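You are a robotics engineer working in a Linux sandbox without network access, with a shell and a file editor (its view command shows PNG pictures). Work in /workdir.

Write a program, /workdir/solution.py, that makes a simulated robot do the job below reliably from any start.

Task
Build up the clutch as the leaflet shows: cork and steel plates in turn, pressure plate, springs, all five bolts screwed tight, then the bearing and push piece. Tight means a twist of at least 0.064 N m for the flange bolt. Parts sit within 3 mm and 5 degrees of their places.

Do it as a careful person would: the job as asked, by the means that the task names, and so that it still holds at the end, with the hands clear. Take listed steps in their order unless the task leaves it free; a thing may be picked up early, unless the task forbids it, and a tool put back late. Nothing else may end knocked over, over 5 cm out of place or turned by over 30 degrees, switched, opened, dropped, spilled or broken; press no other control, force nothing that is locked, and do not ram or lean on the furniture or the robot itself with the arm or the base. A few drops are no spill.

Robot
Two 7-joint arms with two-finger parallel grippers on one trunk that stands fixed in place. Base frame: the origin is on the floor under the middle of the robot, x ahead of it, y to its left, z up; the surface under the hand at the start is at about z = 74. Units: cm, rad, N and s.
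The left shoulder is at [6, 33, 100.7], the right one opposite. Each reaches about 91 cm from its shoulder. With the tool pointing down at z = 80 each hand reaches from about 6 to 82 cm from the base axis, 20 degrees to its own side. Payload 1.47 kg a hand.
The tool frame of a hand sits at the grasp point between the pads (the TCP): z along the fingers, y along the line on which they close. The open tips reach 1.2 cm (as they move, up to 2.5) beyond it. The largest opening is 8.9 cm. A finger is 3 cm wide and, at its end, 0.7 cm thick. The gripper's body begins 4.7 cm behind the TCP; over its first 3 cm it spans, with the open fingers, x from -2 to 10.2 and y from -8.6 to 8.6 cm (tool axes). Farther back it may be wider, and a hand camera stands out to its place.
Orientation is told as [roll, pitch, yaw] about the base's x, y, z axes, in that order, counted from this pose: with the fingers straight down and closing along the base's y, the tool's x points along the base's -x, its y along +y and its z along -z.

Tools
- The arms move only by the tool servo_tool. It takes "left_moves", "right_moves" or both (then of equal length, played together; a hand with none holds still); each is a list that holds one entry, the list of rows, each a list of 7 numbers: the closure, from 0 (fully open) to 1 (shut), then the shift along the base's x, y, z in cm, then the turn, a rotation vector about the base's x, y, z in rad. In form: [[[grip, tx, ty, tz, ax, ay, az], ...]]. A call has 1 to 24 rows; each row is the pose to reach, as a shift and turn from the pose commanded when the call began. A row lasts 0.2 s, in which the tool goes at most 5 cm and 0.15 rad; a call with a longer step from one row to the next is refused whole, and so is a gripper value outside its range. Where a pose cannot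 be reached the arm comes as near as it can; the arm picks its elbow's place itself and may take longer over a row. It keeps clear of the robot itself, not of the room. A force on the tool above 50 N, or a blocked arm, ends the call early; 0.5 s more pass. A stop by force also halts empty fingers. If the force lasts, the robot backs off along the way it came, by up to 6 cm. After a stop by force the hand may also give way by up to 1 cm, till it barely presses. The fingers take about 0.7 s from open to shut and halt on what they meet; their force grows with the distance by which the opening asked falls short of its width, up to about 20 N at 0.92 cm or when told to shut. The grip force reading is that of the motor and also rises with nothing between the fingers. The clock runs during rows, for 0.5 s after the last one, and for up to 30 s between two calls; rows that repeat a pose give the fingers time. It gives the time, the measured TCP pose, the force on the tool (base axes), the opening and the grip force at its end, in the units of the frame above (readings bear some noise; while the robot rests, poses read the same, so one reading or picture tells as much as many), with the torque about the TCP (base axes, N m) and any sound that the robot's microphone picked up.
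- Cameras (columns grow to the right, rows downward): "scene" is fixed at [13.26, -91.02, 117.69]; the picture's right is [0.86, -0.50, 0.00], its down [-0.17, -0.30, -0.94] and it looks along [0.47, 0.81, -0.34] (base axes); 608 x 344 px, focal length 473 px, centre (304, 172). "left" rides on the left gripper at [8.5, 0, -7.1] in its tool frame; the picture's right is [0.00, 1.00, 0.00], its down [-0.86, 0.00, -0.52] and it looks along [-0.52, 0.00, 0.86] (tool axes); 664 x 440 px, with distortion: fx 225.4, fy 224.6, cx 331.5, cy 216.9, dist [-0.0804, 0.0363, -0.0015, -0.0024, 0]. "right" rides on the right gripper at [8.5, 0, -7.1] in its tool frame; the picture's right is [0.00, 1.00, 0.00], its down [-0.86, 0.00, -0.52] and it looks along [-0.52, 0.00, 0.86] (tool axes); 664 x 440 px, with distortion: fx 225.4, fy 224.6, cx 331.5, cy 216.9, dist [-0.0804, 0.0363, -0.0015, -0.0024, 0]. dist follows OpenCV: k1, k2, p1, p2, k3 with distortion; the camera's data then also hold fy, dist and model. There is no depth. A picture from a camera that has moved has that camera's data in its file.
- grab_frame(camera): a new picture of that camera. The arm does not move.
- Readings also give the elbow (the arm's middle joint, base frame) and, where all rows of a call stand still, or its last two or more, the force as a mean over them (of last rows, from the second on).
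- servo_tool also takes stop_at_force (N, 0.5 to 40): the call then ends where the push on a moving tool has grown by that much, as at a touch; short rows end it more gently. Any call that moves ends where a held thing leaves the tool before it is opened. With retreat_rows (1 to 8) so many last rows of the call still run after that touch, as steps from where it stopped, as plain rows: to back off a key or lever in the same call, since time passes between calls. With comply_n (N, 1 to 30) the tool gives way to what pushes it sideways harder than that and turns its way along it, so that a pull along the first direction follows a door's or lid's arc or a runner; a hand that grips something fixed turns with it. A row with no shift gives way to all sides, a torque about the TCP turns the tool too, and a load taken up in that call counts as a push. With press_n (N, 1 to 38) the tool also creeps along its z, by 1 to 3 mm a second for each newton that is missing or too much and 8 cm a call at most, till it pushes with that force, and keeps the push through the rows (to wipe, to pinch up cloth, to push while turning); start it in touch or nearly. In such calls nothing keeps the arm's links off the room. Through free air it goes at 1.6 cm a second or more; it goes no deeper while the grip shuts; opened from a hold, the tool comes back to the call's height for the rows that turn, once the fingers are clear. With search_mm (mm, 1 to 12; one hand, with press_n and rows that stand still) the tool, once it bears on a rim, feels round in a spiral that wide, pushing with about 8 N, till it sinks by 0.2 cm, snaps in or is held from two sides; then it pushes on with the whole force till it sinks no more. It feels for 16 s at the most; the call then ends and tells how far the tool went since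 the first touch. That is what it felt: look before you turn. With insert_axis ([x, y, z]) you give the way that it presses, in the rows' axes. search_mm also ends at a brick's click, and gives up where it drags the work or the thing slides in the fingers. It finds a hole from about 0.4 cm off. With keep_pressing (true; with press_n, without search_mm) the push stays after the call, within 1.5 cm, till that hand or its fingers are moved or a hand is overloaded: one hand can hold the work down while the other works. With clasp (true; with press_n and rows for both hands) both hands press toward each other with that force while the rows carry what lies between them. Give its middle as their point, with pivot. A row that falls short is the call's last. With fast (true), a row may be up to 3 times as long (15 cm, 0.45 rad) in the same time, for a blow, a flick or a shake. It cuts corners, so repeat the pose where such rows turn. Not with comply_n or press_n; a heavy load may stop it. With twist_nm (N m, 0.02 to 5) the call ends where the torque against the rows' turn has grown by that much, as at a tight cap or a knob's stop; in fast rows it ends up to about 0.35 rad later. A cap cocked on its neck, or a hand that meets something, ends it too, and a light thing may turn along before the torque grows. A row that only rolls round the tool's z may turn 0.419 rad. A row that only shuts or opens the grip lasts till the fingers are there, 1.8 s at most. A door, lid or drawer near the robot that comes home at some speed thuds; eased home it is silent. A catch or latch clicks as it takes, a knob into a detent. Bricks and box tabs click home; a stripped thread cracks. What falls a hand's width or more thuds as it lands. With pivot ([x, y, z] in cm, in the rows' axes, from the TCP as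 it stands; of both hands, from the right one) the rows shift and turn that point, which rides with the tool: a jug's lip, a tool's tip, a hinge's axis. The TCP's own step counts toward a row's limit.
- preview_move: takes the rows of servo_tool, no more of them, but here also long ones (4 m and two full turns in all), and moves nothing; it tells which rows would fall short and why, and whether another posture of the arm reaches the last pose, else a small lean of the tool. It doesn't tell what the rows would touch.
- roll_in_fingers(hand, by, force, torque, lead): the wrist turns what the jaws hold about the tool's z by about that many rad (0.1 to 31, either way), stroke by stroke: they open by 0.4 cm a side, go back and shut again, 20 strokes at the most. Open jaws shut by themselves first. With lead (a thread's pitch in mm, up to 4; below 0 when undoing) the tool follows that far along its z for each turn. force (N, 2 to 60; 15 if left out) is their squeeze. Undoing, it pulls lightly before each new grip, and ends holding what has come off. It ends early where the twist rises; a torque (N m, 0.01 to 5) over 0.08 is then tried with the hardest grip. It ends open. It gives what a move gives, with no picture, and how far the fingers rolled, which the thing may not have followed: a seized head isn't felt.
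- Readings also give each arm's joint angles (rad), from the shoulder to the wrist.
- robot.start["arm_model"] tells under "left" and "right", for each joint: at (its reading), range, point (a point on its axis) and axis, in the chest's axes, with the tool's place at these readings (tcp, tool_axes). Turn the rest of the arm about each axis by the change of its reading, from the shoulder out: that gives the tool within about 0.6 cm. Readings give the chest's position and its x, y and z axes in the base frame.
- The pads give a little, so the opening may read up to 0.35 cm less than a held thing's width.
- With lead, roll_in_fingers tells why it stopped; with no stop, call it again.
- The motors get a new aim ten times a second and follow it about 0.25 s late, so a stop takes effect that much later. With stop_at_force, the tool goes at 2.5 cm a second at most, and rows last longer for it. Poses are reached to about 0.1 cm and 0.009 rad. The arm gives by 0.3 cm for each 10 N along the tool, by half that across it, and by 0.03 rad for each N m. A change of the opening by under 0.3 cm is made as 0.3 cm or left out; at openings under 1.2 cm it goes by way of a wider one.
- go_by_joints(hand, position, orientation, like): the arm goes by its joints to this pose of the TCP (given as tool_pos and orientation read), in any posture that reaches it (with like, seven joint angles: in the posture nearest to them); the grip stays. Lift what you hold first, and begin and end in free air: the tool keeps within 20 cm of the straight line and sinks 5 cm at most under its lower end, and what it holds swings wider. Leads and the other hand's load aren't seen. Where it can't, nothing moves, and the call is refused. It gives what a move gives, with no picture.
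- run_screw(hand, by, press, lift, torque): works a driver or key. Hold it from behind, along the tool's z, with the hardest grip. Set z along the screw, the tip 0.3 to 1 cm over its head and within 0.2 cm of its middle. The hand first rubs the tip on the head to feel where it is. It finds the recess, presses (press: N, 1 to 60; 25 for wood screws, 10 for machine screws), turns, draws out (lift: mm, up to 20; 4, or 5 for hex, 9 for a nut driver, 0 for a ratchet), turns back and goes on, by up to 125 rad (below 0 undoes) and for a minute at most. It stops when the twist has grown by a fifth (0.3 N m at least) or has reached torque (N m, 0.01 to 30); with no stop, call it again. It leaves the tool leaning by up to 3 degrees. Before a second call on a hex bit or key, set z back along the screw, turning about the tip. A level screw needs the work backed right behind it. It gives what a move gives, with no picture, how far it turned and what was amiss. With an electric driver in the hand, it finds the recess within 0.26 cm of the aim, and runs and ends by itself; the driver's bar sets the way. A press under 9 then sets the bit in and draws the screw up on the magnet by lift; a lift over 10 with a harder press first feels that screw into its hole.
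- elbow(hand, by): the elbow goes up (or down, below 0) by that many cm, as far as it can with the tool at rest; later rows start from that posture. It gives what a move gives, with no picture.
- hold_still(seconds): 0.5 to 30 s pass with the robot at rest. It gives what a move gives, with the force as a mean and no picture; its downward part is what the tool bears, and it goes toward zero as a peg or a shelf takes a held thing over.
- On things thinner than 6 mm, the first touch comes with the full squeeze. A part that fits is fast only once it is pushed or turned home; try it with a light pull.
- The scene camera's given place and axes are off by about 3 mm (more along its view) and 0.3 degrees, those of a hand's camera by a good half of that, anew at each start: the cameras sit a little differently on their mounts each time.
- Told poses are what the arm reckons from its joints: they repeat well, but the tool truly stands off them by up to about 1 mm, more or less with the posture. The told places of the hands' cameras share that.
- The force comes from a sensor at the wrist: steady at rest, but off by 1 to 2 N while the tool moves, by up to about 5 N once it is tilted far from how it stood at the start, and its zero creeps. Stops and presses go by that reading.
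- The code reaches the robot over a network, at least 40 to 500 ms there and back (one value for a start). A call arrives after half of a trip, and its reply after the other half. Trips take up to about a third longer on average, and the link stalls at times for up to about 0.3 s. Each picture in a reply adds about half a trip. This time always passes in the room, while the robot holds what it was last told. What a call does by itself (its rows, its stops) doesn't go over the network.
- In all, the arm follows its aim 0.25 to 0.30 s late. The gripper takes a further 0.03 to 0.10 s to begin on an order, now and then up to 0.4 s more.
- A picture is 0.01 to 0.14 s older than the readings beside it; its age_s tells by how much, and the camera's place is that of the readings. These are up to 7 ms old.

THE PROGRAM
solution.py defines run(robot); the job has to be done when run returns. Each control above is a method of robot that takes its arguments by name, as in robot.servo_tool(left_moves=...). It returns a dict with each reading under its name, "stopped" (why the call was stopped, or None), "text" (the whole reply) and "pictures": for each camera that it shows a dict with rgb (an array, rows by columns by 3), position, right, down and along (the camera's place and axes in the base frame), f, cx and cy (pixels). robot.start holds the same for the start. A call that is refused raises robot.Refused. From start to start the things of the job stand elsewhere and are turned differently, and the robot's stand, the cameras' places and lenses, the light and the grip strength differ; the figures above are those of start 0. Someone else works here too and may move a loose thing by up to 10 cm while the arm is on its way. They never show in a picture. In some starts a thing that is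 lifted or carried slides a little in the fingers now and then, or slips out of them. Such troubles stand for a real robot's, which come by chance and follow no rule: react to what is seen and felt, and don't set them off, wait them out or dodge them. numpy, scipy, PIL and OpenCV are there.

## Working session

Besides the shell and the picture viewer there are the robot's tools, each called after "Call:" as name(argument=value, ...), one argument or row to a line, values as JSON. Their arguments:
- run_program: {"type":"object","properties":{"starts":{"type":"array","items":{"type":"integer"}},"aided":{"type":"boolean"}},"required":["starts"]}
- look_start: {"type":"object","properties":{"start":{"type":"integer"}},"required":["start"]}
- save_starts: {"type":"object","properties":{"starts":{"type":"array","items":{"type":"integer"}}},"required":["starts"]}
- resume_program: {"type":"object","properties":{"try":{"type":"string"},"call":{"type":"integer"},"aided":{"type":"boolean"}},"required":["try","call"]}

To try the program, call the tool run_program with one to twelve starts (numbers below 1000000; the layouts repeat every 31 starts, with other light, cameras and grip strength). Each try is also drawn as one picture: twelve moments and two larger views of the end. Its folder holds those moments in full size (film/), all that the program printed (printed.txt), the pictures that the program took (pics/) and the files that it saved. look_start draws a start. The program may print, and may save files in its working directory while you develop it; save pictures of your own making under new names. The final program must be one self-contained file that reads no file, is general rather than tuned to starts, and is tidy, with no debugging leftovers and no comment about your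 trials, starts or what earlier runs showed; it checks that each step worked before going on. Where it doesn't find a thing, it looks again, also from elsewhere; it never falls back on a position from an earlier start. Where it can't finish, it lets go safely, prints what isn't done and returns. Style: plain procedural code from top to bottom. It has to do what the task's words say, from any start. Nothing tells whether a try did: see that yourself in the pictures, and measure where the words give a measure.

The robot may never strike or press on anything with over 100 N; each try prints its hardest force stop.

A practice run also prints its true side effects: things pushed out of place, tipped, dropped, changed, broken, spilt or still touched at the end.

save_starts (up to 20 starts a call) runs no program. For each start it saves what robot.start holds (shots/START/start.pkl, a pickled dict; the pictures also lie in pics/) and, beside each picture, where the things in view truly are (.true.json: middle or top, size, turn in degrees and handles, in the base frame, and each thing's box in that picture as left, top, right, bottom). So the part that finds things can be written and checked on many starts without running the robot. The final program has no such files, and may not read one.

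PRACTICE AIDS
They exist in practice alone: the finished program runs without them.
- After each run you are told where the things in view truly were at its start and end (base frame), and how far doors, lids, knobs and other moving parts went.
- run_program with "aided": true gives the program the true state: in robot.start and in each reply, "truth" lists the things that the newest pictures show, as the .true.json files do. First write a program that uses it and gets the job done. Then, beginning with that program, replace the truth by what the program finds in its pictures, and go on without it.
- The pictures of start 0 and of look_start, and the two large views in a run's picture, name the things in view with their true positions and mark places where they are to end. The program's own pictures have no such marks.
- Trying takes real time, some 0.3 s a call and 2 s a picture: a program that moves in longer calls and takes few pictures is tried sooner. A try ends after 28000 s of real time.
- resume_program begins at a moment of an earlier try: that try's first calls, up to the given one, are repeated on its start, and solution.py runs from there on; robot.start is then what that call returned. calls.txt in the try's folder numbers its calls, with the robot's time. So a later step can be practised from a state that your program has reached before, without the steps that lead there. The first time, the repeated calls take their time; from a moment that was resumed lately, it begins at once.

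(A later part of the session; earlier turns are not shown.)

Call:
run_program(
  starts=[32,33,36,37,39,40,42,43,48,52,61,45],
  aided=true,
)

```text
start 32: the program ran to its end; ended at 2827 s after 1353 calls; force stops 0; side effects: none; picture: runs/023_start32/film.png
truly, at the start (base frame, cm): cork friction plate middle [46.8, 3.1, 75.5], turned -77.0 degrees; steel clutch plate middle [50.6, -35.5, 75.5], turned -82.0 degrees; cork friction plate middle [43.1, 18.6, 75.5], turned -51.0 degrees; steel clutch plate middle [49.8, -51.5, 75.5], turned -60.0 degrees; cork friction plate middle [71.5, 4.0, 75.5], turned -38.0 degrees; steel clutch plate middle [77.2, -52.4, 75.5], turned -34.0 degrees; cork friction plate middle [71.5, 20.0, 75.5], turned -12.0 degrees; pressure plate middle [69.0, -32.8, 75.6], turned -6.0 degrees; clutch spring middle [54.1, -37.2, 77.1], turned -112.0 degrees; clutch spring middle [72.8, -4.2, 75.6], turned 123.0 degrees; clutch spring middle [70.2, -48.8, 74.7], turned 76.0 degrees; clutch spring middle [58.1, -32.4, 75.6], turned -28.0 degrees; clutch spring middle [46.1, -41.6, 75.6], turned 143.0 degrees; release bearing middle [73.5, 17.5, 75.7], turned 56.0 degrees; push piece middle [77.0, -19.0, 75.4], turned -90.0 degrees; flange bolt middle [69.0, -7.0, 75.5], turned -90.0 degrees
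truly, at the end (base frame, cm): cork friction plate middle [56.5, -15.0, 78.1], turned 45.0 degrees; cork friction plate middle [56.5, -15.1, 78.6], turned -90.0 degrees; cork friction plate middle [56.5, -15.0, 79.5], turned -45.0 degrees; cork friction plate middle [56.5, -15.0, 79.1], turned 0.0 degrees; pressure plate middle [56.5, -15.1, 80.7], turned 54.0 degrees; clutch spring middle [54.2, -13.3, 80.9], turned -30.0 degrees; clutch spring middle [57.3, -17.7, 80.9], turned 36.0 degrees; clutch spring middle [54.2, -16.7, 80.9], turned -92.0 degrees; clutch spring middle [59.4, -15.0, 80.9], turned -13.0 degrees; clutch spring middle [57.4, -12.3, 80.9], turned 170.0 degrees; release bearing middle [56.5, -15.1, 82.3], turned 39.0 degrees; push piece middle [56.5, -15.1, 82.8], turned -93.0 degrees; flange bolt middle [59.3, -15.0, 82.7], turned 115.0 degrees; flange bolt middle [57.4, -12.3, 82.7], turned 111.0 degrees; flange bolt middle [54.2, -13.3, 82.7], turned -127.0 degrees; flange bolt middle [57.4, -17.7, 82.7], turned 93.0 degrees
Setback: the bolt is not where it was
Setback: the bolt is not where it was
Setback: the spring does not go in
Setback: the bolt has moved
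Setback: the grip on the bolt failed
Setback: the grip on the bolt failed
Setback: the bolt has moved
Setback: the bolt is not where it was
Setback: the bolt is not where it was
Setback: the bolt is not where it was
Setback: the push piece is not where it was
Setback: the push piece is not where it was
The clutch is built up.

start 33: the program ran to its end; ended at 2286 s after 985 calls; force stops 0; side effects: none; picture: runs/023_start33/film.png
truly, at the start (base frame, cm): cork friction plate middle [49.7, 2.8, 75.5], turned -79.0 degrees; steel clutch plate middle [52.4, -40.8, 75.5], turned -73.0 degrees; cork friction plate middle [46.6, 18.5, 75.5], turned -53.0 degrees; steel clutch plate middle [53.9, -56.7, 75.5], turned -51.0 degrees; cork friction plate middle [71.5, -1.0, 75.5], turned -38.0 degrees; steel clutch plate middle [71.3, -55.0, 75.5], turned -23.0 degrees; cork friction plate middle [71.5, 15.0, 75.5], turned -12.0 degrees; pressure plate middle [70.2, -38.8, 75.6], turned -74.0 degrees; clutch spring middle [54.3, 2.3, 76.5], turned 109.0 degrees; clutch spring middle [70.6, -46.9, 75.0], turned 30.0 degrees; clutch spring middle [66.1, -27.4, 75.6], turned 9.0 degrees; clutch spring middle [76.9, 6.5, 75.6], turned 75.0 degrees; clutch spring middle [71.4, -2.9, 75.2], turned 87.0 degrees; release bearing middle [70.5, 6.6, 75.0], turned 24.0 degrees; push piece middle [77.0, -24.0, 75.4], turned -90.0 degrees; flange bolt middle [69.0, -12.0, 75.5], turned -90.0 degrees
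truly, at the end (base frame, cm): cork friction plate middle [56.4, -20.0, 79.5], turned 180.0 degrees; cork friction plate middle [56.5, -20.0, 78.6], turned -90.0 degrees; cork friction plate middle [56.5, -20.0, 79.1], turned -45.0 degrees; cork friction plate middle [56.5, -20.0, 78.1], turned 0.0 degrees; pressure plate middle [56.5, -20.0, 80.7], turned -90.0 degrees; clutch spring middle [54.2, -18.4, 80.9], turned -119.0 degrees; clutch spring middle [54.2, -21.7, 80.9], turned -119.0 degrees; clutch spring middle [57.4, -17.3, 80.9], turned 11.0 degrees; clutch spring middle [59.3, -20.0, 80.9], turned 38.0 degrees; clutch spring middle [57.4, -22.7, 80.9], turned 18.0 degrees; release bearing middle [56.5, -20.0, 82.3], turned -2.0 degrees; push piece middle [56.5, -20.0, 82.8], turned -69.0 degrees; flange bolt middle [59.3, -20.0, 82.7], turned 72.0 degrees; flange bolt middle [57.4, -22.7, 82.7], turned 93.0 degrees; flange bolt middle [54.2, -21.7, 82.7], turned 89.0 degrees; flange bolt middle [57.4, -17.3, 82.7], turned 73.0 degrees
Setback: the bolt slipped out
Setback: the bolt has moved
Setback: the push piece has moved
The clutch is built up.

start 36: the program ran to its end; ended at 2606 s after 1223 calls; force stops 0; side effects: none; picture: runs/023_start36/film.png
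truly, at the start (base frame, cm): cork friction plate middle [51.3, 25.7, 75.5], turned -88.0 degrees; steel clutch plate middle [53.8, -13.0, 75.5], turned -80.0 degrees; cork friction plate middle [50.8, 41.7, 75.5], turned -62.0 degrees; steel clutch plate middle [53.6, -29.0, 75.5], turned -58.0 degrees; cork friction plate middle [67.2, 26.2, 75.5], turned -35.0 degrees; steel clutch plate middle [82.0, -31.9, 75.5], turned -42.0 degrees; cork friction plate middle [66.8, 42.2, 75.5], turned -10.0 degrees; pressure plate middle [73.3, -14.6, 75.6], turned -85.0 degrees; clutch spring middle [58.9, 13.1, 76.4], turned -64.0 degrees; clutch spring middle [52.1, 33.3, 76.1], turned 130.0 degrees; clutch spring middle [59.0, 38.7, 75.6], turned 174.0 degrees; clutch spring middle [50.9, 25.7, 75.2], turned 40.0 degrees; clutch spring middle [50.2, -3.0, 74.7], turned -83.0 degrees; release bearing middle [76.1, 34.7, 74.5], turned -153.0 degrees; push piece middle [82.0, 1.0, 75.4], turned -90.0 degrees; flange bolt middle [49.3, 11.8, 74.9], turned 7.0 degrees
truly, at the end (base frame, cm): cork friction plate middle [61.4, 5.0, 79.5], turned -45.0 degrees; pressure plate middle [61.6, 5.0, 80.7], turned -90.0 degrees; clutch spring middle [59.2, 6.7, 80.9], turned 93.0 degrees; clutch spring middle [62.4, 7.7, 80.9], turned 130.0 degrees; clutch spring middle [62.4, 2.3, 80.9], turned 7.0 degrees; release bearing middle [61.6, 5.0, 82.3], turned 165.0 degrees; push piece middle [61.6, 5.0, 82.8], turned -92.0 degrees; flange bolt middle [62.4, 2.3, 82.7], turned 11.0 degrees; flange bolt middle [64.4, 5.0, 82.7], turned 174.0 degrees; flange bolt middle [62.4, 7.7, 82.7], turned 150.0 degrees; flange bolt middle [59.2, 6.7, 82.7], turned -32.0 degrees; ribbed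 board middle [51.1, 33.7, 74.7], turned -88.0 degrees; ribbed board middle [53.7, -21.0, 74.7], turned -91.0 degrees; ribbed board middle [67.1, 34.2, 74.7], turned -88.0 degrees
Setback: the bolt is not where it was
Setback: the push piece is not where it was
Setback: the push piece is not where it was
Setback: the push piece is not where it was
Setback: the push piece is not where it was
Setback: the push piece is not where it was
Setback: the push piece is not where it was
Setback: the push piece has moved
Setback: the push piece is not where it was
Setback: the push piece is not where it was
Setback: the push piece is not where it was
Setback: the push piece has moved
Setback: the push piece is not where it was
Setback: the push piece has moved
The clutch is built up.

start 37: the program ran to its end; ended at 2469 s after 922 calls; force stops 0; side effects: none; picture: runs/023_start37/film.png
truly, at the start (base frame, cm): cork friction plate middle [52.6, 22.3, 75.5], turned -82.0 degrees; steel clutch plate middle [52.5, -20.6, 75.5], turned -82.0 degrees; cork friction plate middle [51.2, 38.5, 75.5], turned -59.0 degrees; steel clutch plate middle [51.7, -36.6, 75.5], turned -60.0 degrees; cork friction plate middle [71.5, 19.0, 75.5], turned -38.0 degrees; steel clutch plate middle [71.5, -35.0, 75.5], turned -35.0 degrees; cork friction plate middle [71.5, 35.0, 75.5], turned -12.0 degrees; pressure plate middle [71.5, -19.0, 75.6], turned -73.0 degrees; clutch spring middle [45.9, -10.0, 75.6], turned -93.0 degrees; clutch spring middle [65.9, 26.6, 75.6], turned 175.0 degrees; clutch spring middle [59.5, 7.7, 76.4], turned 58.0 degrees; clutch spring middle [57.1, -26.3, 75.6], turned 45.0 degrees; clutch spring middle [54.4, -20.4, 75.9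], turned -151.0 degrees; release bearing middle [49.4, 29.3, 75.9], turned -136.0 degrees; push piece middle [77.0, -4.0, 75.4], turned -90.0 degrees; flange bolt middle [69.0, 8.0, 75.5], turned -90.0 degrees
truly, at the end (base frame, cm): cork friction plate middle [56.5, 0.0, 79.1], turned -45.0 degrees; cork friction plate middle [56.5, 0.0, 79.5], turned -135.0 degrees; cork friction plate middle [56.5, -0.1, 78.6], turned -90.0 degrees; pressure plate middle [56.5, 0.1, 80.7], turned -18.0 degrees; clutch spring middle [57.4, 2.7, 80.9], turned -97.0 degrees; clutch spring middle [54.2, 1.7, 80.9], turned 124.0 degrees; clutch spring middle [59.3, 0.0, 80.9], turned -8.0 degrees; clutch spring middle [54.2, -1.6, 80.9], turned 77.0 degrees; clutch spring middle [57.3, -2.7, 80.9], turned -106.0 degrees; release bearing middle [56.6, 0.1, 82.3], turned -171.0 degrees; push piece middle [56.6, 0.1, 82.8], turned 67.0 degrees; flange bolt middle [54.2, 1.7, 82.7], turned 105.0 degrees; flange bolt middle [59.3, 0.0, 82.7], turned 93.0 degrees; flange bolt middle [57.4, -2.7, 82.7], turned -127.0 degrees; flange bolt middle [57.4, 2.7, 82.7], turned -10.0 degrees; flange bolt middle [54.2, -1.7, 82.7], turned -8.0 degrees
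Setback: the cork slipped out
Setback: the steel slipped out
Setback: the spring slipped out
The clutch is built up.

start 39: the program ran to its end; ended at 2136 s after 867 calls; force stops 0; side effects: none; picture: runs/023_start39/film.png
truly, at the start (base frame, cm): cork friction plate middle [44.5, 21.0, 75.5], turned -91.0 degrees; steel clutch plate middle [56.9, -20.8, 75.5], turned -91.0 degrees; cork friction plate middle [44.7, 37.0, 75.5], turned -65.0 degrees; steel clutch plate middle [53.5, -36.4, 75.5], turned -69.0 degrees; cork friction plate middle [71.5, 19.0, 75.5], turned -38.0 degrees; steel clutch plate middle [71.9, -36.0, 75.5], turned -35.0 degrees; cork friction plate middle [71.4, 34.9, 75.5], turned -13.0 degrees; pressure plate middle [71.5, -19.0, 75.6], turned -73.0 degrees; clutch spring middle [45.5, 17.5, 76.1], turned 110.0 degrees; clutch spring middle [76.6, 23.3, 75.6], turned -88.0 degrees; clutch spring middle [81.4, 26.6, 75.6], turned 104.0 degrees; clutch spring middle [72.9, 26.4, 76.1], turned -122.0 degrees; clutch spring middle [53.8, -28.2, 76.1], turned -76.0 degrees; release bearing middle [72.5, 31.8, 75.0], turned 89.0 degrees; push piece middle [77.0, -4.0, 75.4], turned -90.0 degrees; flange bolt middle [69.0, 8.0, 75.5], turned -90.0 degrees
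truly, at the end (base frame, cm): cork friction plate middle [56.5, 0.0, 79.1], turned -45.0 degrees; cork friction plate middle [56.5, -0.1, 79.5], turned -45.0 degrees; pressure plate middle [56.5, 0.0, 80.7], turned -19.0 degrees; clutch spring middle [57.4, -2.7, 80.9], turned 91.0 degrees; clutch spring middle [59.4, 0.0, 80.9], turned 134.0 degrees; clutch spring middle [57.4, 2.7, 80.9], turned 23.0 degrees; clutch spring middle [54.2, -1.7, 80.9], turned -27.0 degrees; release bearing middle [56.5, 0.0, 82.3], turned 47.0 degrees; push piece middle [56.5, 0.0, 82.8], turned -116.0 degrees; flange bolt middle [57.4, 2.7, 82.7], turned 123.0 degrees; flange bolt middle [59.3, 0.0, 82.7], turned -5.0 degrees; flange bolt middle [54.2, 1.7, 82.7], turned 129.0 degrees; flange bolt middle [54.2, -1.7, 82.7], turned 131.0 degrees; flange bolt middle [57.4, -2.7, 82.7], turned 71.0 degrees; ribbed board middle [44.6, 29.0, 74.7], turned -91.0 degrees; ribbed board middle [55.2, -28.6, 74.7], turned -102.0 degrees
Setback: the steel slipped out
Setback: the bolt has moved
The clutch is built up.

start 40: the program ran to its end; ended at 1975 s after 860 calls; force stops 0; side effects: none; picture: runs/023_start40/film.png
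truly, at the start (base frame, cm): cork friction plate middle [54.6, 4.6, 75.5], turned -82.0 degrees; steel clutch plate middle [60.9, -34.4, 75.5], turned -86.0 degrees; cork friction plate middle [52.3, 20.5, 75.5], turned -56.0 degrees; steel clutch plate middle [58.9, -50.3, 75.5], turned -64.0 degrees; cork friction plate middle [73.0, 8.5, 75.5], turned -35.0 degrees; steel clutch plate middle [76.8, -50.6, 75.5], turned -20.0 degrees; cork friction plate middle [72.3, 24.5, 75.5], turned -10.0 degrees; pressure plate middle [76.5, -34.0, 75.6], turned -73.0 degrees; clutch spring middle [47.8, 5.4, 75.6], turned 104.0 degrees; clutch spring middle [52.5, 1.3, 77.0], turned -92.0 degrees; clutch spring middle [78.4, 3.0, 74.7], turned 43.0 degrees; clutch spring middle [65.8, -42.0, 75.6], turned -68.0 degrees; clutch spring middle [50.9, -28.0, 75.6], turned 109.0 degrees; release bearing middle [59.2, -30.0, 76.1], turned -147.0 degrees; push piece middle [52.0, -13.8, 75.2], turned 142.0 degrees; flange bolt middle [90.1, 14.0, 74.9], turned 180.0 degrees
truly, at the end (base frame, cm): cork friction plate middle [61.5, -15.0, 78.1], turned -45.0 degrees; cork friction plate middle [61.4, -15.0, 78.6], turned 45.0 degrees; cork friction plate middle [61.5, -14.9, 79.1], turned 0.0 degrees; pressure plate middle [61.4, -15.0, 80.7], turned -18.0 degrees; clutch spring middle [62.3, -12.3, 80.9], turned -53.0 degrees; release bearing middle [61.4, -14.9, 82.3], turned -78.0 degrees; push piece middle [61.3, -14.9, 82.8], turned -38.0 degrees; flange bolt middle [62.4, -17.7, 82.7], turned 110.0 degrees; flange bolt middle [59.2, -13.3, 82.7], turned 111.0 degrees; flange bolt middle [59.2, -16.7, 82.7], turned 109.0 degrees; flange bolt middle [62.4, -12.3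, 82.7], turned 153.0 degrees; ribbed board middle [59.9, -42.4, 74.7], turned -97.0 degrees; sprocket carrier middle [66.0, 60.0, 82.2], turned -90.0 degrees; ribbed board middle [53.5, 12.5, 74.7], turned -82.0 degrees
Setback: the plate has moved
solution.py:1745: RuntimeWarning: invalid value encountered in arccos
  log(' seat', hand, p, 'entry', entry, 'lean %.2f q7 %.1f' % (np.arccos(-R[2, 2]), joints(hand)[6]))  #D
The clutch is built up.

start 42: the program ran to its end; ended at 2072 s after 841 calls; force stops 0; side effects: none; picture: runs/023_start42/film.png
truly, at the start (base frame, cm): cork friction plate middle [51.1, 6.1, 75.5], turned -104.0 degrees; steel clutch plate middle [56.8, -35.7, 75.5], turned -82.0 degrees; cork friction plate middle [55.2, 21.6, 75.5], turned -78.0 degrees; steel clutch plate middle [55.9, -51.7, 75.5], turned -60.0 degrees; cork friction plate middle [71.5, 4.0, 75.5], turned -38.0 degrees; steel clutch plate middle [71.9, -52.6, 75.5], turned -38.0 degrees; cork friction plate middle [71.5, 20.0, 75.5], turned -12.0 degrees; pressure plate middle [71.5, -34.0, 75.6], turned -73.0 degrees; clutch spring middle [69.3, -6.0, 77.0], turned -123.0 degrees; clutch spring middle [81.7, 16.9, 75.6], turned -102.0 degrees; clutch spring middle [63.3, -46.7, 75.6], turned -12.0 degrees; clutch spring middle [77.6, -19.3, 77.0], turned -55.0 degrees; clutch spring middle [70.8, -47.8, 77.2], turned -11.0 degrees; release bearing middle [55.1, 10.6, 76.2], turned 167.0 degrees; push piece middle [56.3, -24.0, 75.2], turned -16.0 degrees; flange bolt middle [40.3, -16.1, 74.9], turned -112.0 degrees
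truly, at the end (base frame, cm): cork friction plate middle [56.5, -15.0, 79.5], turned 180.0 degrees; cork friction plate middle [56.5, -15.1, 78.1], turned 135.0 degrees; cork friction plate middle [56.5, -15.0, 78.6], turned 0.0 degrees; pressure plate middle [56.5, -15.0, 80.7], turned -19.0 degrees; clutch spring middle [57.4, -17.8, 80.9], turned -179.0 degrees; clutch spring middle [54.2, -13.3, 80.9], turned 39.0 degrees; clutch spring middle [54.1, -16.7, 80.9], turned -50.0 degrees; clutch spring middle [59.3, -15.0, 80.9], turned 68.0 degrees; release bearing middle [56.5, -15.1, 82.3], turned 36.0 degrees; push piece middle [56.5, -15.1, 82.8], turned -10.0 degrees; flange bolt middle [57.4, -17.7, 82.7], turned 91.0 degrees; flange bolt middle [54.2, -16.7, 82.7], turned -128.0 degrees; flange bolt middle [54.2, -13.3, 82.7], turned 60.0 degrees; flange bolt middle [59.3, -15.0, 82.7], turned 118.0 degrees; flange bolt middle [57.4, -12.3, 82.7], turned 139.0 degrees; ribbed board middle [56.3, -43.7, 74.7], turned -93.0 degrees
Setback: the spring slipped out
The clutch is built up.

start 43: the program ran to its end; ended at 2638 s after 1024 calls; force stops 0; side effects: none; picture: runs/023_start43/film.png
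truly, at the start (base frame, cm): cork friction plate middle [55.5, 4.0, 75.5], turned -90.0 degrees; steel clutch plate middle [55.5, -34.0, 75.5], turned -79.0 degrees; cork friction plate middle [55.5, 20.0, 75.5], turned -64.0 degrees; steel clutch plate middle [55.5, -50.0, 75.5], turned -57.0 degrees; cork friction plate middle [71.5, 4.0, 75.5], turned -38.0 degrees; steel clutch plate middle [72.3, -53.0, 75.5], turned -36.0 degrees; cork friction plate middle [71.5, 20.0, 75.5], turned -12.0 degrees; pressure plate middle [71.5, -34.0, 75.6], turned -73.0 degrees; clutch spring middle [51.3, 13.5, 75.6], turned -24.0 degrees; clutch spring middle [47.2, -16.0, 75.6], turned -139.0 degrees; clutch spring middle [60.7, 14.4, 75.6], turned -103.0 degrees; clutch spring middle [50.2, -1.6, 75.6], turned -97.0 degrees; clutch spring middle [65.2, 8.3, 75.6], turned 155.0 degrees; release bearing middle [66.9, -7.5, 75.3], turned -149.0 degrees; push piece middle [77.0, -19.0, 75.4], turned -90.0 degrees; flange bolt middle [33.1, -7.0, 74.9], turned -145.0 degrees
truly, at the end (base frame, cm): cork friction plate middle [56.5, -15.0, 78.1], turned -90.0 degrees; cork friction plate middle [56.5, -15.0, 79.1], turned -45.0 degrees; cork friction plate middle [56.5, -15.0, 78.6], turned -90.0 degrees; cork friction plate middle [56.5, -15.0, 79.5], turned 0.0 degrees; pressure plate middle [56.5, -15.0, 80.7], turned -18.0 degrees; clutch spring middle [54.2, -16.7, 80.9], turned -78.0 degrees; clutch spring middle [54.2, -13.4, 80.9], turned -145.0 degrees; clutch spring middle [57.4, -17.7, 80.9], turned -101.0 degrees; clutch spring middle [59.4, -15.0, 80.9], turned -110.0 degrees; clutch spring middle [57.4, -12.3, 80.9], turned 107.0 degrees; release bearing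 middle [56.5, -15.1, 82.3], turned -24.0 degrees; push piece middle [56.5, -15.1, 82.8], turned -171.0 degrees; flange bolt middle [57.4, -17.7, 82.7], turned 94.0 degrees; flange bolt middle [54.2, -13.3, 82.7], turned 111.0 degrees; flange bolt middle [54.2, -16.7, 82.7], turned -67.0 degrees; flange bolt middle [57.4, -12.3, 82.7], turned 134.0 degrees
Setback: the bolt is not where it was
Setback: the bolt is not where it was
Setback: the grip on the bolt failed
Setback: the bolt is not where it was
Setback: the grip on the bolt failed
The clutch is built up.

start 48: the program ran to its end; ended at 1931 s after 830 calls; force stops 0; side effects: none; picture: runs/023_start48/film.png
truly, at the start (base frame, cm): cork friction plate middle [47.6, 9.0, 75.5], turned -75.0 degrees; steel clutch plate middle [46.1, -30.0, 75.5], turned -52.0 degrees; cork friction plate middle [43.5, 24.5, 75.5], turned -49.0 degrees; steel clutch plate middle [53.3, -44.4, 75.5], turned -30.0 degrees; cork friction plate middle [69.9, 10.5, 75.5], turned -39.0 degrees; steel clutch plate middle [75.2, -46.6, 75.5], turned -45.0 degrees; cork friction plate middle [70.2, 26.5, 75.5], turned -13.0 degrees; pressure plate middle [71.5, -29.0, 75.6], turned -73.0 degrees; clutch spring middle [59.0, 1.1, 74.7], turned 3.0 degrees; clutch spring middle [78.2, -16.4, 77.0], turned -73.0 degrees; clutch spring middle [48.2, 18.0, 77.0], turned 89.0 degrees; clutch spring middle [79.9, -45.8, 77.2], turned 48.0 degrees; clutch spring middle [48.2, 7.4, 75.2], turned -76.0 degrees; release bearing middle [45.0, 3.7, 76.2], turned -129.0 degrees; push piece middle [60.6, -19.3, 75.2], turned -51.0 degrees; flange bolt middle [69.0, -2.0, 75.5], turned -90.0 degrees
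truly, at the end (base frame, cm): cork friction plate middle [56.5, -10.1, 79.5], turned 0.0 degrees; cork friction plate middle [56.5, -10.0, 79.1], turned 0.0 degrees; cork friction plate middle [56.5, -10.0, 78.1], turned -90.0 degrees; pressure plate middle [56.5, -10.0, 80.7], turned -19.0 degrees; clutch spring middle [57.3, -7.3, 80.9], turned 134.0 degrees; clutch spring middle [59.4, -10.0, 80.9], turned -105.0 degrees; clutch spring middle [57.3, -12.7, 80.9], turned -161.0 degrees; release bearing middle [56.5, -10.0, 82.3], turned -66.0 degrees; push piece middle [56.5, -10.0, 82.8], turned -59.0 degrees; flange bolt middle [59.3, -10.0, 82.7], turned -7.0 degrees; flange bolt middle [54.2, -11.7, 82.7], turned -127.0 degrees; flange bolt middle [57.4, -12.7, 82.7], turned 175.0 degrees; flange bolt middle [57.4, -7.3, 82.7], turned 112.0 degrees; flange bolt middle [54.2, -8.3, 82.7], turned -9.0 degrees; ribbed board middle [49.7, -37.2, 74.7], turned -63.0 degrees; ribbed board middle [45.5, 16.7, 74.7], turned -75.0 degrees
The clutch is built up.

start 52: the program ran to its end; ended at 2299 s after 898 calls; force stops 0; side effects: none; picture: runs/023_start52/film.png
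truly, at the start (base frame, cm): cork friction plate middle [45.4, 3.6, 75.5], turned -66.0 degrees; steel clutch plate middle [54.2, -35.9, 75.5], turned -91.0 degrees; cork friction plate middle [39.0, 18.3, 75.5], turned -40.0 degrees; steel clutch plate middle [50.8, -51.5, 75.5], turned -69.0 degrees; cork friction plate middle [65.0, 11.2, 75.5], turned -28.0 degrees; steel clutch plate middle [73.4, -52.7, 75.5], turned -36.0 degrees; cork friction plate middle [62.3, 26.9, 75.5], turned -2.0 degrees; pressure plate middle [71.5, -34.0, 75.6], turned -73.0 degrees; clutch spring middle [68.1, 1.9, 74.7], turned -174.0 degrees; clutch spring middle [46.9, 4.1, 76.1], turned -111.0 degrees; clutch spring middle [54.4, -36.3, 76.1], turned -39.0 degrees; clutch spring middle [55.8, 14.2, 74.7], turned 82.0 degrees; clutch spring middle [46.2, -36.2, 74.7], turned 83.0 degrees; release bearing middle [44.4, -0.4, 76.1], turned 79.0 degrees; push piece middle [46.8, -12.4, 75.2], turned 48.0 degrees; flange bolt middle [69.0, -7.0, 75.5], turned -90.0 degrees
truly, at the end (base frame, cm): cork friction plate middle [56.5, -15.0, 79.5], turned 180.0 degrees; cork friction plate middle [56.5, -15.0, 78.1], turned -90.0 degrees; cork friction plate middle [56.5, -15.1, 78.6], turned 45.0 degrees; cork friction plate middle [56.5, -15.0, 79.1], turned 0.0 degrees; pressure plate middle [56.5, -15.0, 80.7], turned -18.0 degrees; clutch spring middle [54.2, -13.3, 80.9], turned -18.0 degrees; clutch spring middle [57.4, -12.3, 80.9], turned -156.0 degrees; clutch spring middle [59.4, -15.0, 80.9], turned -11.0 degrees; clutch spring middle [57.4, -17.7, 80.9], turned 40.0 degrees; clutch spring middle [54.2, -16.7, 80.9], turned 97.0 degrees; release bearing middle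 [56.5, -14.9, 82.3], turned 42.0 degrees; push piece middle [56.5, -14.9, 82.8], turned 31.0 degrees; flange bolt middle [59.3, -15.0, 82.7], turned 96.0 degrees; flange bolt middle [54.2, -16.7, 82.7], turned 110.0 degrees; flange bolt middle [57.4, -12.3, 82.7], turned -126.0 degrees; flange bolt middle [57.4, -17.7, 82.7], turned 92.0 degrees
Setback: the bolt is not where it was
Setback: the bearing slipped out
The clutch is built up.

start 61: the program ran to its end; ended at 2481 s after 1139 calls; force stops 0; side effects: none; picture: runs/023_start61/film.png
truly, at the start (base frame, cm): cork friction plate middle [57.6, 16.1, 75.5], turned -82.0 degrees; steel clutch plate middle [57.5, -24.6, 75.5], turned -80.0 degrees; cork friction plate middle [55.4, 31.9, 75.5], turned -56.0 degrees; steel clutch plate middle [57.3, -40.6, 75.5], turned -58.0 degrees; cork friction plate middle [75.9, 16.6, 75.5], turned -31.0 degrees; steel clutch plate middle [73.3, -40.8, 75.5], turned -36.0 degrees; cork friction plate middle [73.9, 32.5, 75.5], turned -5.0 degrees; pressure plate middle [76.5, -24.0, 75.6], turned -73.0 degrees; clutch spring middle [60.2, 7.3, 74.7], turned -173.0 degrees; clutch spring middle [74.5, 30.9, 75.2], turned -148.0 degrees; clutch spring middle [69.6, -10.0, 75.5], turned 165.0 degrees; clutch spring middle [65.5, -40.2, 74.7], turned 91.0 degrees; clutch spring middle [65.6, -44.2, 75.6], turned 99.0 degrees; release bearing middle [46.3, 4.7, 74.5], turned 90.0 degrees; push piece middle [70.9, -2.1, 75.2], turned 124.0 degrees; flange bolt middle [60.0, -14.9, 74.8], turned -94.0 degrees
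truly, at the end (base frame, cm): cork friction plate middle [61.5, -5.0, 79.5], turned -90.0 degrees; cork friction plate middle [61.5, -5.0, 78.1], turned -90.0 degrees; cork friction plate middle [61.6, -5.0, 79.1], turned 0.0 degrees; pressure plate middle [61.5, -5.1, 80.7], turned -19.0 degrees; clutch spring middle [59.1, -3.3, 80.9], turned 101.0 degrees; clutch spring middle [62.4, -7.7, 80.9], turned 62.0 degrees; clutch spring middle [62.3, -2.3, 80.9], turned 159.0 degrees; clutch spring middle [59.2, -6.7, 80.9], turned 11.0 degrees; clutch spring middle [64.4, -5.0, 80.9], turned 131.0 degrees; release bearing middle [61.5, -5.1, 82.3], turned 72.0 degrees; push piece middle [61.4, -5.0, 82.8], turned 141.0 degrees; flange bolt middle [59.2, -6.7, 82.7], turned 174.0 degrees; flange bolt middle [59.2, -3.3, 82.7], turned -125.0 degrees; flange bolt middle [62.4, -7.7, 82.7], turned -80.0 degrees; flange bolt middle [64.3, -5.0, 82.7], turned 29.0 degrees; flange bolt middle [62.4, -2.3, 82.7], turned -129.0 degrees
Setback: the cork slipped out
Setback: the steel slipped out
Setback: the grip on the bolt failed
Setback: the bolt is not where it was
Setback: the push piece is not where it was
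Setback: the bolt is not where it was
Setback: the bolt is not where it was
Setback: the spring is not where it was
The clutch is built up.

start 45: the program ran to its end; ended at 1962 s after 851 calls; force stops 0; side effects: none; picture: runs/023_start45/film.png
truly, at the start (base frame, cm): cork friction plate middle [55.0, 10.6, 75.5], turned -83.0 degrees; steel clutch plate middle [48.3, -30.6, 75.5], turned -81.0 degrees; cork friction plate middle [53.1, 26.4, 75.5], turned -57.0 degrees; steel clutch plate middle [47.6, -46.6, 75.5], turned -59.0 degrees; cork friction plate middle [71.5, 9.0, 75.5], turned -38.0 degrees; steel clutch plate middle [75.1, -45.3, 75.5], turned -35.0 degrees; cork friction plate middle [71.5, 25.0, 75.5], turned -12.0 degrees; pressure plate middle [64.2, -29.8, 75.6], turned -86.0 degrees; clutch spring middle [47.8, 1.4, 75.6], turned 76.0 degrees; clutch spring middle [70.0, 7.8, 76.1], turned -115.0 degrees; clutch spring middle [65.8, 4.1, 75.0], turned -78.0 degrees; clutch spring middle [76.3, 2.6, 74.7], turned 5.0 degrees; clutch spring middle [75.0, -6.6, 77.0], turned 105.0 degrees; release bearing middle [81.4, 17.1, 74.5], turned 10.0 degrees; push piece middle [77.0, -14.0, 75.4], turned -90.0 degrees; flange bolt middle [69.0, -2.0, 75.5], turned -90.0 degrees
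truly, at the end (base frame, cm): cork friction plate middle [56.5, -10.0, 79.5], turned -90.0 degrees; pressure plate middle [56.5, -10.0, 80.7], turned -90.0 degrees; clutch spring middle [59.4, -10.0, 80.9], turned 28.0 degrees; clutch spring middle [57.4, -7.4, 80.9], turned -142.0 degrees; clutch spring middle [54.2, -11.7, 80.9], turned 119.0 degrees; clutch spring middle [57.4, -12.7, 80.9], turned -136.0 degrees; release bearing middle [56.5, -10.0, 82.3], turned -42.0 degrees; push piece middle [56.5, -10.0, 82.8], turned -49.0 degrees; flange bolt middle [54.2, -8.3, 82.7], turned 110.0 degrees; flange bolt middle [59.3, -10.0, 82.7], turned -9.0 degrees; flange bolt middle [54.2, -11.7, 82.7], turned 104.0 degrees; flange bolt middle [57.4, -12.7, 82.7], turned -125.0 degrees; ribbed board middle [48.0, -38.6, 74.7], turned -92.0 degrees; ribbed board middle [54.0, 18.5, 74.7], turned -83.0 degrees
Setback: the bolt is not where it was
The clutch is built up.
```

```bash
cd /workdir; cp -r dev dev_backup6 2>/dev/null; rm -f dev_backup6/x_resume.py; sed -n '/STEP 19/,$p' runs/023_start36/log.txt | grep -E 'TRY|seen|hover|not found|last view|SURVEY|SETB|grip' | cut -c1-230
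```

```text
1778 TRY push piece [81.77, 1.12, 75.4] 0
1787    not found; saw [('bolt', [82.0, 1.0, 76.4], 0.51)] pic 138
1787 SETBACK the push piece is not where it was
1821 SURVEY pic 150 pus[82, 1] MISSING []
1821 TRY push piece [81.83, 1.12, 75.4] 1
1836    not found; saw [('bolt', [81.8, 1.1, 76.5], 0.48), ('bolt', [86.1, 3.6, 75.5], np.float64(0.58))] pic 152
1836 SETBACK the push piece is not where it was
1877 SURVEY pic 164 pus[82, 1] pus[26, -13] MISSING []
1877 TRY push piece [25.59, -13.14, 75.16] 0
1892    not found; saw [] pic 166
1892 SETBACK the push piece is not where it was
1935 SURVEY pic 178 pus[82, 1] MISSING []
1935 TRY push piece [81.8, 1.13, 75.4] 2
1949    not found; saw [('push piece', [81.9, 1.1, 77.1], np.float64(0.5)), ('bolt', [86.3, 2.9, 75.8], np.float64(0.49))] pic 180
1949 SETBACK the push piece is not where it was
1984 SURVEY pic 192 pus[82, 1] MISSING []
1984 TRY push piece [81.87, 1.08, 75.4] 3
2003    not found; saw [('bolt', [82.0, 1.1, 76.5], 0.5)] pic 194
2003 SETBACK the push piece is not where it was
2047 SURVEY pic 206 pus[82, 1] MISSING []
2047 TRY push piece [81.8, 1.09, 75.4] 4
2065    not found; saw [('push piece', [81.8, 1.1, 76.8], 0.47), ('bolt', [85.9, 2.8, 75.9], np.float64(0.62))] pic 208
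2065 SETBACK the push piece is not where it was
2102 SURVEY pic 220 pus[82, 1] MISSING []
2102 TRY push piece [81.84, 1.1, 75.4] 5
2116  seen push piece [81.96, 1.14, 76.81] tilt 177 yaw 0 fit 0.57 pic 222 TRUTH [0.04, -0.14, -1.41] yaw -90 tilt 0
2125    last view 3.44 0.26
2125  hover push piece [82.02, 1.34, 77.42] tilt 173 yaw 0 fit 0.35 pic 223 TRUTH [-0.02, -0.34, -2.02] yaw -90 tilt 0
2125 SETBACK the push piece has moved
2172 SURVEY pic 235 pus[82, 1] pus[26, -1] MISSING []
2172 TRY push piece [25.68, -0.75, 75.15] 0
2189    not found; saw [] pic 237
2189 SETBACK the push piece is not where it was
2229 SURVEY pic 249 pus[82, 1] MISSING []
2229 TRY push piece [81.8, 1.1, 75.4] 6
2244    not found; saw [('bolt', [82.0, 1.1, 76.5], 0.52)] pic 251
2244 SETBACK the push piece is not where it was
2286 SURVEY pic 263 pus[82, 1] MISSING []
2286 TRY push piece [81.85, 1.12, 75.4] 7
2302    not found; saw [('push piece', [81.9, 1.1, 77.1], np.float64(0.5)), ('bolt', [86.3, 3.0, 75.8], np.float64(0.48))] pic 265
2302 SETBACK the push piece is not where it was
2342 SURVEY pic 277 pus[82, 1] MISSING []
2342 TRY push piece [81.79, 1.12, 75.4] 8
2357  seen push piece [81.98, 1.15, 76.81] tilt 177 yaw 0 fit 0.56 pic 279 TRUTH [0.02, -0.15, -1.41] yaw -90 tilt 0
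2366    last view 3.44 0.25
2366  hover push piece [82.03, 1.36, 77.47] tilt 173 yaw 0 fit 0.34 pic 280 TRUTH [-0.03, -0.36, -2.07] yaw -90 tilt 0
2366 SETBACK the push piece has moved
2409 SURVEY pic 292 pus[82, 1] MISSING []
2409 TRY push piece [81.84, 1.09, 75.4] 9
2423    not found; saw [('bolt', [81.9, 1.0, 76.7], 0.56), ('bolt', [86.9, 3.2, 75.3], np.float64(0.74))] pic 294
2423 SETBACK the push piece is not where it was
2464 SURVEY pic 306 pus[82, 1] MISSING []
2464 TRY push piece [81.84, 1.1, 75.4] 10
2478  seen push piece [82.01, 1.16, 77.14] tilt 176 yaw 0 fit 0.56 pic 308 TRUTH [-0.01, -0.16, -1.74] yaw -90 tilt 0
2488    last view 3.53 0.36
2488  hover push piece [82.09, 1.36, 78.61] tilt 90 yaw 0 fit -0.10 pic 309 
2488 SETBACK the push piece has moved
2540 SURVEY pic 323 pus[82, 1] MISSING ['push piece']
2549 TRY push piece [81.78, 1.1, 75.4] 11
2567  seen push piece [81.92, 1.07, 75.4] tilt 0 yaw 0 fit 0.77 pic 325 TRUTH [0.08, -0.07, -0.0] yaw -90 tilt 0
2570    last view 2.58 0.71
2570  hover push piece [81.92, 1.06, 75.4] tilt 0 yaw 0 fit 0.78 pic 326 TRUTH [0.08, -0.06, -0.0] yaw -90 tilt 0
2570  grip left fit lean 0.50 cost 1.7 open 2.9 rise 0.00 [81.43, 1.2, 78.51]
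```

```bash
cd /workdir/dev; sed -n '/^def evidence/,$p' c_find.py
```

```text
def evidence(view, cue, others, target):
    """How much each pixel near a target looks like a spring, a bearing's seal or metal, and the pixels that can tell."""
    per_cm = view.told['f'] / max((target - view.origin) @ view.axes[:, 2], 9)
    if cue != 'metal':
        alike = 'spring' if cue == 'blue' else 'bearing'
        screens = [part for part in others if part.kind == alike or (part.kind not in SMALL + RINGS and top_of(part) > target[2])]
        mask = view.free * (1 - painted(view, screens, .12))
        if cue == 'blue':
            return cv2.morphologyEx(view.share['blue'], cv2.MORPH_CLOSE, disc(3)), mask
        seal = cv2.morphologyEx(view.crimson, cv2.MORPH_TOPHAT, disc(.33 * per_cm + .8))
        return np.uint8(255 * np.clip((seal - 4.) / np.maximum(.55 * cv2.dilate(seal, disc(2)), 16), 0, 1)), mask
    metal, mask = metal_in(view), view.free * (1 - painted(view, [part for part in others if part.kind != 'cork'], .12))
    corks = painted(view, [part for part in others if part.kind == 'cork'], .12)
    mask *= (1 - broad(metal * mask * (1 - corks) > 128, 1.9 * per_cm)) * (1 - corks * (1 - broad(metal > 128, .55 * per_cm)))
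    for plate in others:
        if plate.kind == 'plate' and plate.centre[2] < target[2]:
            taller = [part for part in others if top_of(part) > plate.centre[2] + 1 and part is not plate]
            top = plain_top(view, plate) * view.free * (1 - painted(view, taller, .2))
            if top.sum() > 200:
                light = cv2.cvtColor(view.rgb, cv2.COLOR_RGB2GRAY)
                even = cv2.medianBlur(np.where(top, light, np.median(light[top > 0])).astype(np.uint8), 2 * int(2.2 * per_cm) + 1)
                odd = np.uint8(255 * np.clip(abs(np.log((light + 10.) / (even + 10.))) / .13 - 1, 0, 1)) * top
                metal, mask = np.where(top, cv2.morphologyEx(odd, cv2.MORPH_CLOSE, disc(.3 * per_cm)), metal), mask | top
    return metal, mask


def plain_behind(points, rays):
    """Whether rays through these points end on the bench, rather than on the leaflet or beyond the edge."""
    return world.bench[cell_of(points + rays * (BENCH - points[..., 2:]) / np.minimum(rays[..., 2:], -.1))]


def rays_round(views, part, others):
    """For each view and cue, a bundle of rays through the space round a part with what they see; and the rays' spacing."""
    reach = .9 + max(np.hypot(r, max(-low, high)) for r, low, high in SHAPES[part.kind])
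    grid = np.dstack(np.mgrid[-1:1:35j, -1:1:35j]).reshape(-1, 2) * reach
    grid, bundles = grid[norm(grid) <= reach], []
    for view, cue in product(views, CUES[part.kind]):
        points = part.centre + grid @ frame(view.axes[:, 0], part.centre - view.origin)[:, :2].T
        values, clear = (sample(image, project(view, points)) for image in evidence(view, cue, others, part.centre))
        rays = unit(points - view.origin).astype(np.float32)
        bundles.append(Record(cue=cue, origin=view.origin, rays=rays[clear > .5], seen=values[clear > .5] / 255))
    return bundles, reach / 17


def outside(shape, centres, axes, bundle):
    """How far each ray passes outside of what a shape shows of the bundle's cue, for many poses at once."""
    if bundle.cue != 'seal':
        return off_silhouette(shape, centres, axes, bundle.origin, bundle.rays)
    facing = (unit(bundle.origin - centres) * axes).sum(1, keepdims=True)
    off_seal = off_silhouette([(.87, 0, 0)], centres + .5 * np.sign(facing) * axes, axes, bundle.origin, bundle.rays)
    return abs(off_seal) - .3 * np.minimum(abs(facing), .7) + np.maximum(.3 - abs(facing), 0)


def off_silhouette(shape, centres, axes, origin, rays):
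    offset, axes = (centres - origin).astype(np.float32), axes.astype(np.float32)
    cos, depth = axes @ rays.T, offset @ rays.T
    sin = np.sqrt(np.maximum(1 - cos * cos, 1e-4))
    along = (cos * depth - (offset * axes).sum(1)[:, None]) / sin
    across = np.maximum((offset * offset).sum(1)[:, None] - depth * depth - along * along, 1e-6)
    squash, distance = np.maximum(cos * cos, .01), np.inf
    for radius, low, high in shape:
        beyond = abs(along - sin * (low + high) / 2) - sin * (high - low) / 2
        ends = np.maximum(beyond, 0) ** 2 / squash
        size = np.sqrt(ends + across)
        edge = (size - radius) * size / np.sqrt(ends / squash + across)
        distance = np.minimum(distance, np.maximum(edge, beyond - radius * np.sqrt(squash)))
    return distance


def lowest(shape, centres, axes):
    sin = norm(axes[..., :2])
    return centres[..., 2] + np.min([end * axes[..., 2] - r * sin for r, low, high in shape for end in (low, high)], 0)


def match_silhouettes(bundles, spacing, shape, centre, axes, prior):
    """Gauss-Newton steps from several axes at once. Returns the best one's cost, centre, axis, overlap and area in sight."""
    seen = np.concatenate([bundle.seen for bundle in bundles])

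    def distances(centres, axes):
        return np.hstack([outside(shape, centres, axes, bundle) for bundle in bundles])

    def misfit(sizes, axes, softness):
        cover = .5 - .5 * np.tanh((distances(sizes[:, :3], axes) - sizes[:, 3:]) / (2 * softness))
        return np.hstack([(cover - seen) * spacing * 8, prior(sizes[:, :3], axes), 8 * sizes[:, 3:]])

    sizes, nudge = np.tile([*centre, 0], (len(axes), 1)), np.vstack([np.zeros(6), .02 * np.eye(6)])
    for softness, keep in zip((.2, .2, .15, .12, .1, .08, .06, .06, .06, .06), (16, 12, 8, 5, 4, 3, 2, 2, 1, 1)):
        across = np.array([frame([.6, .7, .4], axis)[:, :2].T for axis in axes])
        errors = misfit((sizes[:, None] + nudge[:, :4]).reshape(-1, 4),
                        unit(axes[:, None] + nudge[:, 4:] @ across).reshape(-1, 3), softness).reshape(len(axes), 7, -1)
        slopes, costs = (errors[:, 1:] - errors[:, :1]) / .02, (errors[:, 0] ** 2).sum(1)
        steps = np.linalg.solve(slopes @ slopes.transpose(0, 2, 1) + 2 * np.eye(6), -slopes @ errors[:, 0, :, None])[..., 0]
        steps, best = steps.clip(-.4, .4), np.argsort(costs)[:keep]
        sizes, axes = (sizes + steps[:, :4])[best], unit(axes + (steps[:, None, 4:] @ across)[:, 0])[best]
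    return costs.min(), sizes[0, :3], axes[0], *overlap(bundles, spacing, shape, sizes[0, :3], axes[0], sizes[0, 3].clip(-.12, .12))


def overlap(bundles, spacing, shape, centre, axis, grow=0.):
    """The share that a shape's silhouettes and what is seen there have in common, and the area of them that is in sight."""
    common, union, area = 0, .3 / spacing ** 2, 0
    for bundle in bundles:
        distance = outside(shape, centre[None], axis[None], bundle)[0] - grow
        common, area = common + bundle.seen[distance < 0].sum(), area + np.sum(distance < 0) * spacing ** 2
        union += np.maximum(distance < 0, bundle.seen)[distance < (.3 if bundle.cue == 'seal' else 1)].sum()
    return float(common / union), area


def on_basket(part, within=7.3):
    return norm(level(part.centre - world.basket.centre)) < within


def socketed(part):
    """Whether a bolt or the push piece stands in a hole of the holder."""
    return part.kind in HEADED and part.axis[2] > .99 and part.centre[2] < world.ground[cell_of(part.centre)] + .6


def fit_small(views, part, others):
    """Moves a loose small part onto its silhouettes, preferring the attitudes in which it would rest."""
    bundles, spacing = rays_round(views, part, others)
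    shape, start = SHAPES[part.kind], part.centre
    around = heights(others)[cell_of(start + np.array([circle(r, 16) for r in (0, .4, .8, 1.2, 1.6, 2.)]))]
    floor, may_lean = around[:4].min(), np.ptp(around) > .15
    standing, lying = UP[None], polar(np.arange(8) * PI / 4)
    tilts = [(None, np.vstack([part.axis, unit(lying), unit(lying[::2] + UP), unit(lying[::2] - UP)])), (0., standing)]
    tilts += [(LYING_TILT[part.kind], lying)] + [(PI, -standing)] * (part.kind in HEADED)
    results = []
    for tilt, axes in tilts:
        in_hole = tilt == 0 and part.kind in HEADED and np.median(around[:3]) > WOOD_TOP - .1
        shown = shape[:-1] if in_hole else shape

        def prior(centres, axes):
            lean = 0 * axes if tilt is None else axes - unit(level(axes)) * np.sin(tilt) - UP * np.cos(tilt)
            sunk = np.minimum(lowest(shown, centres, axes) - floor + .05, 0)
            return np.hstack([.7 * (centres - start), 30 * lean, 12 * sunk[:, None]])

        cost, *found = match_silhouettes(bundles, spacing, shown, start, axes, prior)
        results.append((cost if tilt is not None else cost * 1.3 + 2 if may_lean else cost * 2 + 5, *found))
    world.results = results  #D
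    _, part.centre, part.axis, part.fit, area = min(results, key=lambda result: result[0])
    afloat = lowest(shape, part.centre, part.axis) - min(around.max(), 99 if on_basket(part) else WOOD_TOP + .4)
    part.fit -= .3 * max(afloat - .4, 0) + .15 * max(3 - area, 0)
    if part.kind == 'bearing':
        seal, _ = overlap([bundle for bundle in bundles if bundle.cue == 'seal'], spacing, shape, part.centre, part.axis)
        part.fit += np.interp(seal, [0, .2, .45, .7], [-.35, 0, 0, .1])
    if part.kind not in HEADED and part.axis[2] < 0:
        part.axis = -part.axis
    if part.axis[2] > .997:
        resting = np.array([np.median(around[:2]), around[:3].max()]) - [[shape[-1][1]], [shape[-2 % len(shape)][1]]]
        miss = min((resting - part.centre[2]).ravel(), key=abs)
        part.centre, part.axis = part.centre + UP * miss * (abs(miss) < .5), UP
    return part


def blobs(views, cue, others, points, most):
    """Places where the views agree on a small patch with a cue."""
    images, masks = zip(*(evidence(view, cue, others, points.mean((0, 1)) + 2 * UP) for view in views))
    if cue == 'seal':
        images = [cv2.morphologyEx(image, cv2.MORPH_CLOSE, disc(.8 * view.told['f'] / (view.origin - points[0, 0])[2])) for view, image in zip(views, images)]
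    score, where = np.zeros(points.shape[:2], np.float32), points.copy()
    for height in (.7, 1.4, 2.1, 2.8):
        share, count = bench_map(views, images, masks, points + UP * height)
        middle = band_mean(share, 0, .7) / np.maximum(band_mean(np.float32(count > 0), 0, .7), .6)
        layer = (middle - .7 * band_mean(share, 2, 2.8)) * np.minimum(.6 + .2 * count, 1) + .001 * height
        where[layer > score] = (points + UP * height)[layer > score]
        score = np.maximum(score, layer)
    return peaks(score * world.bench[cell_of(points)], where, .15 if cue == 'seal' else .4, 1.6, most)


def darkness(views, part):
    """How much of a part's head is dark, as most views show it."""
    spots = [part.centre + .45 * part.axis + circle(.3, 12) @ frame(view.axes[:, 0], part.centre - view.origin).T for view in views]
    return float(np.median([sample(view.share['dark'], project(view, p)).mean() / 255 for view, p in zip(views, spots)]))


def identify(views, centre, kinds, others):
    """The small part of one of these kinds that best explains a patch."""
    parts = [fit_small(views, thing(kind, centre), others) for kind in kinds]
    for part in parts:
        part.rivals, dark = dict(zip(kinds, parts)), darkness(views, part)
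        part.fit -= .25 * max({'bolt': dark - .5, 'push piece': .7 - dark}.get(part.kind, 0), 0)
    return max(parts, key=lambda part: part.fit)


def points_round(place):
    """The map's points near a place: at the fitted plate's height if the place is up there, else at the bench's."""
    x, y = cell_of(place)
    return map_points(PLATE_TOP if place[2] > WALL_TOP else BENCH)[max(x - 26, 0):x + 27, max(y - 26, 0):y + 27]


def find_small(views, others, points):
    """The loose small parts over some points of the bench or of the fitted plate."""
    found, screens = [], [world.basket] * int(points[0, 0, 2] < WALL_TOP)
    for cue, most in (('blue', 8), ('seal', 6), ('metal', 12)):
        for _, centre in blobs(views, cue, others + found, points, most):
            settled = any(part.kind == 'bearing' and part.fit > .6 for part in others + found)
            kinds = [kind for kind in SMALL if cue in CUES[kind] and not (kind == 'bearing' and settled)]
            near = views_of(views, centre, 4, screens)
            if kinds and near and all(norm(centre - other.centre) > 1.2 for other in found):
                part = identify(near, centre, kinds, others + found)
                apart = all(norm(part.centre - other.centre) > 1.1 for other in found)
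                if part.fit > .45 and apart and not (on_basket(part, 6.6) and part.centre[2] < WALL_TOP):
                    found.append(part)
    return found


def sort_out(parts):
    """Names the small parts so that they match, as well as they can, those that the job still needs."""
    needed = [kind for kind in world.to_fit if kind in SMALL]
    scores = np.array([[part.rivals[kind].fit if kind in part.rivals else 0 for kind in needed] for part in parts])
    parts = list(parts)
    for row, column in zip(*linear_sum_assignment(-scores.reshape(len(parts), len(needed)))):
        if scores[row, column] > .35:
            parts[row] = parts[row].rivals[needed[column]]
    return parts
```

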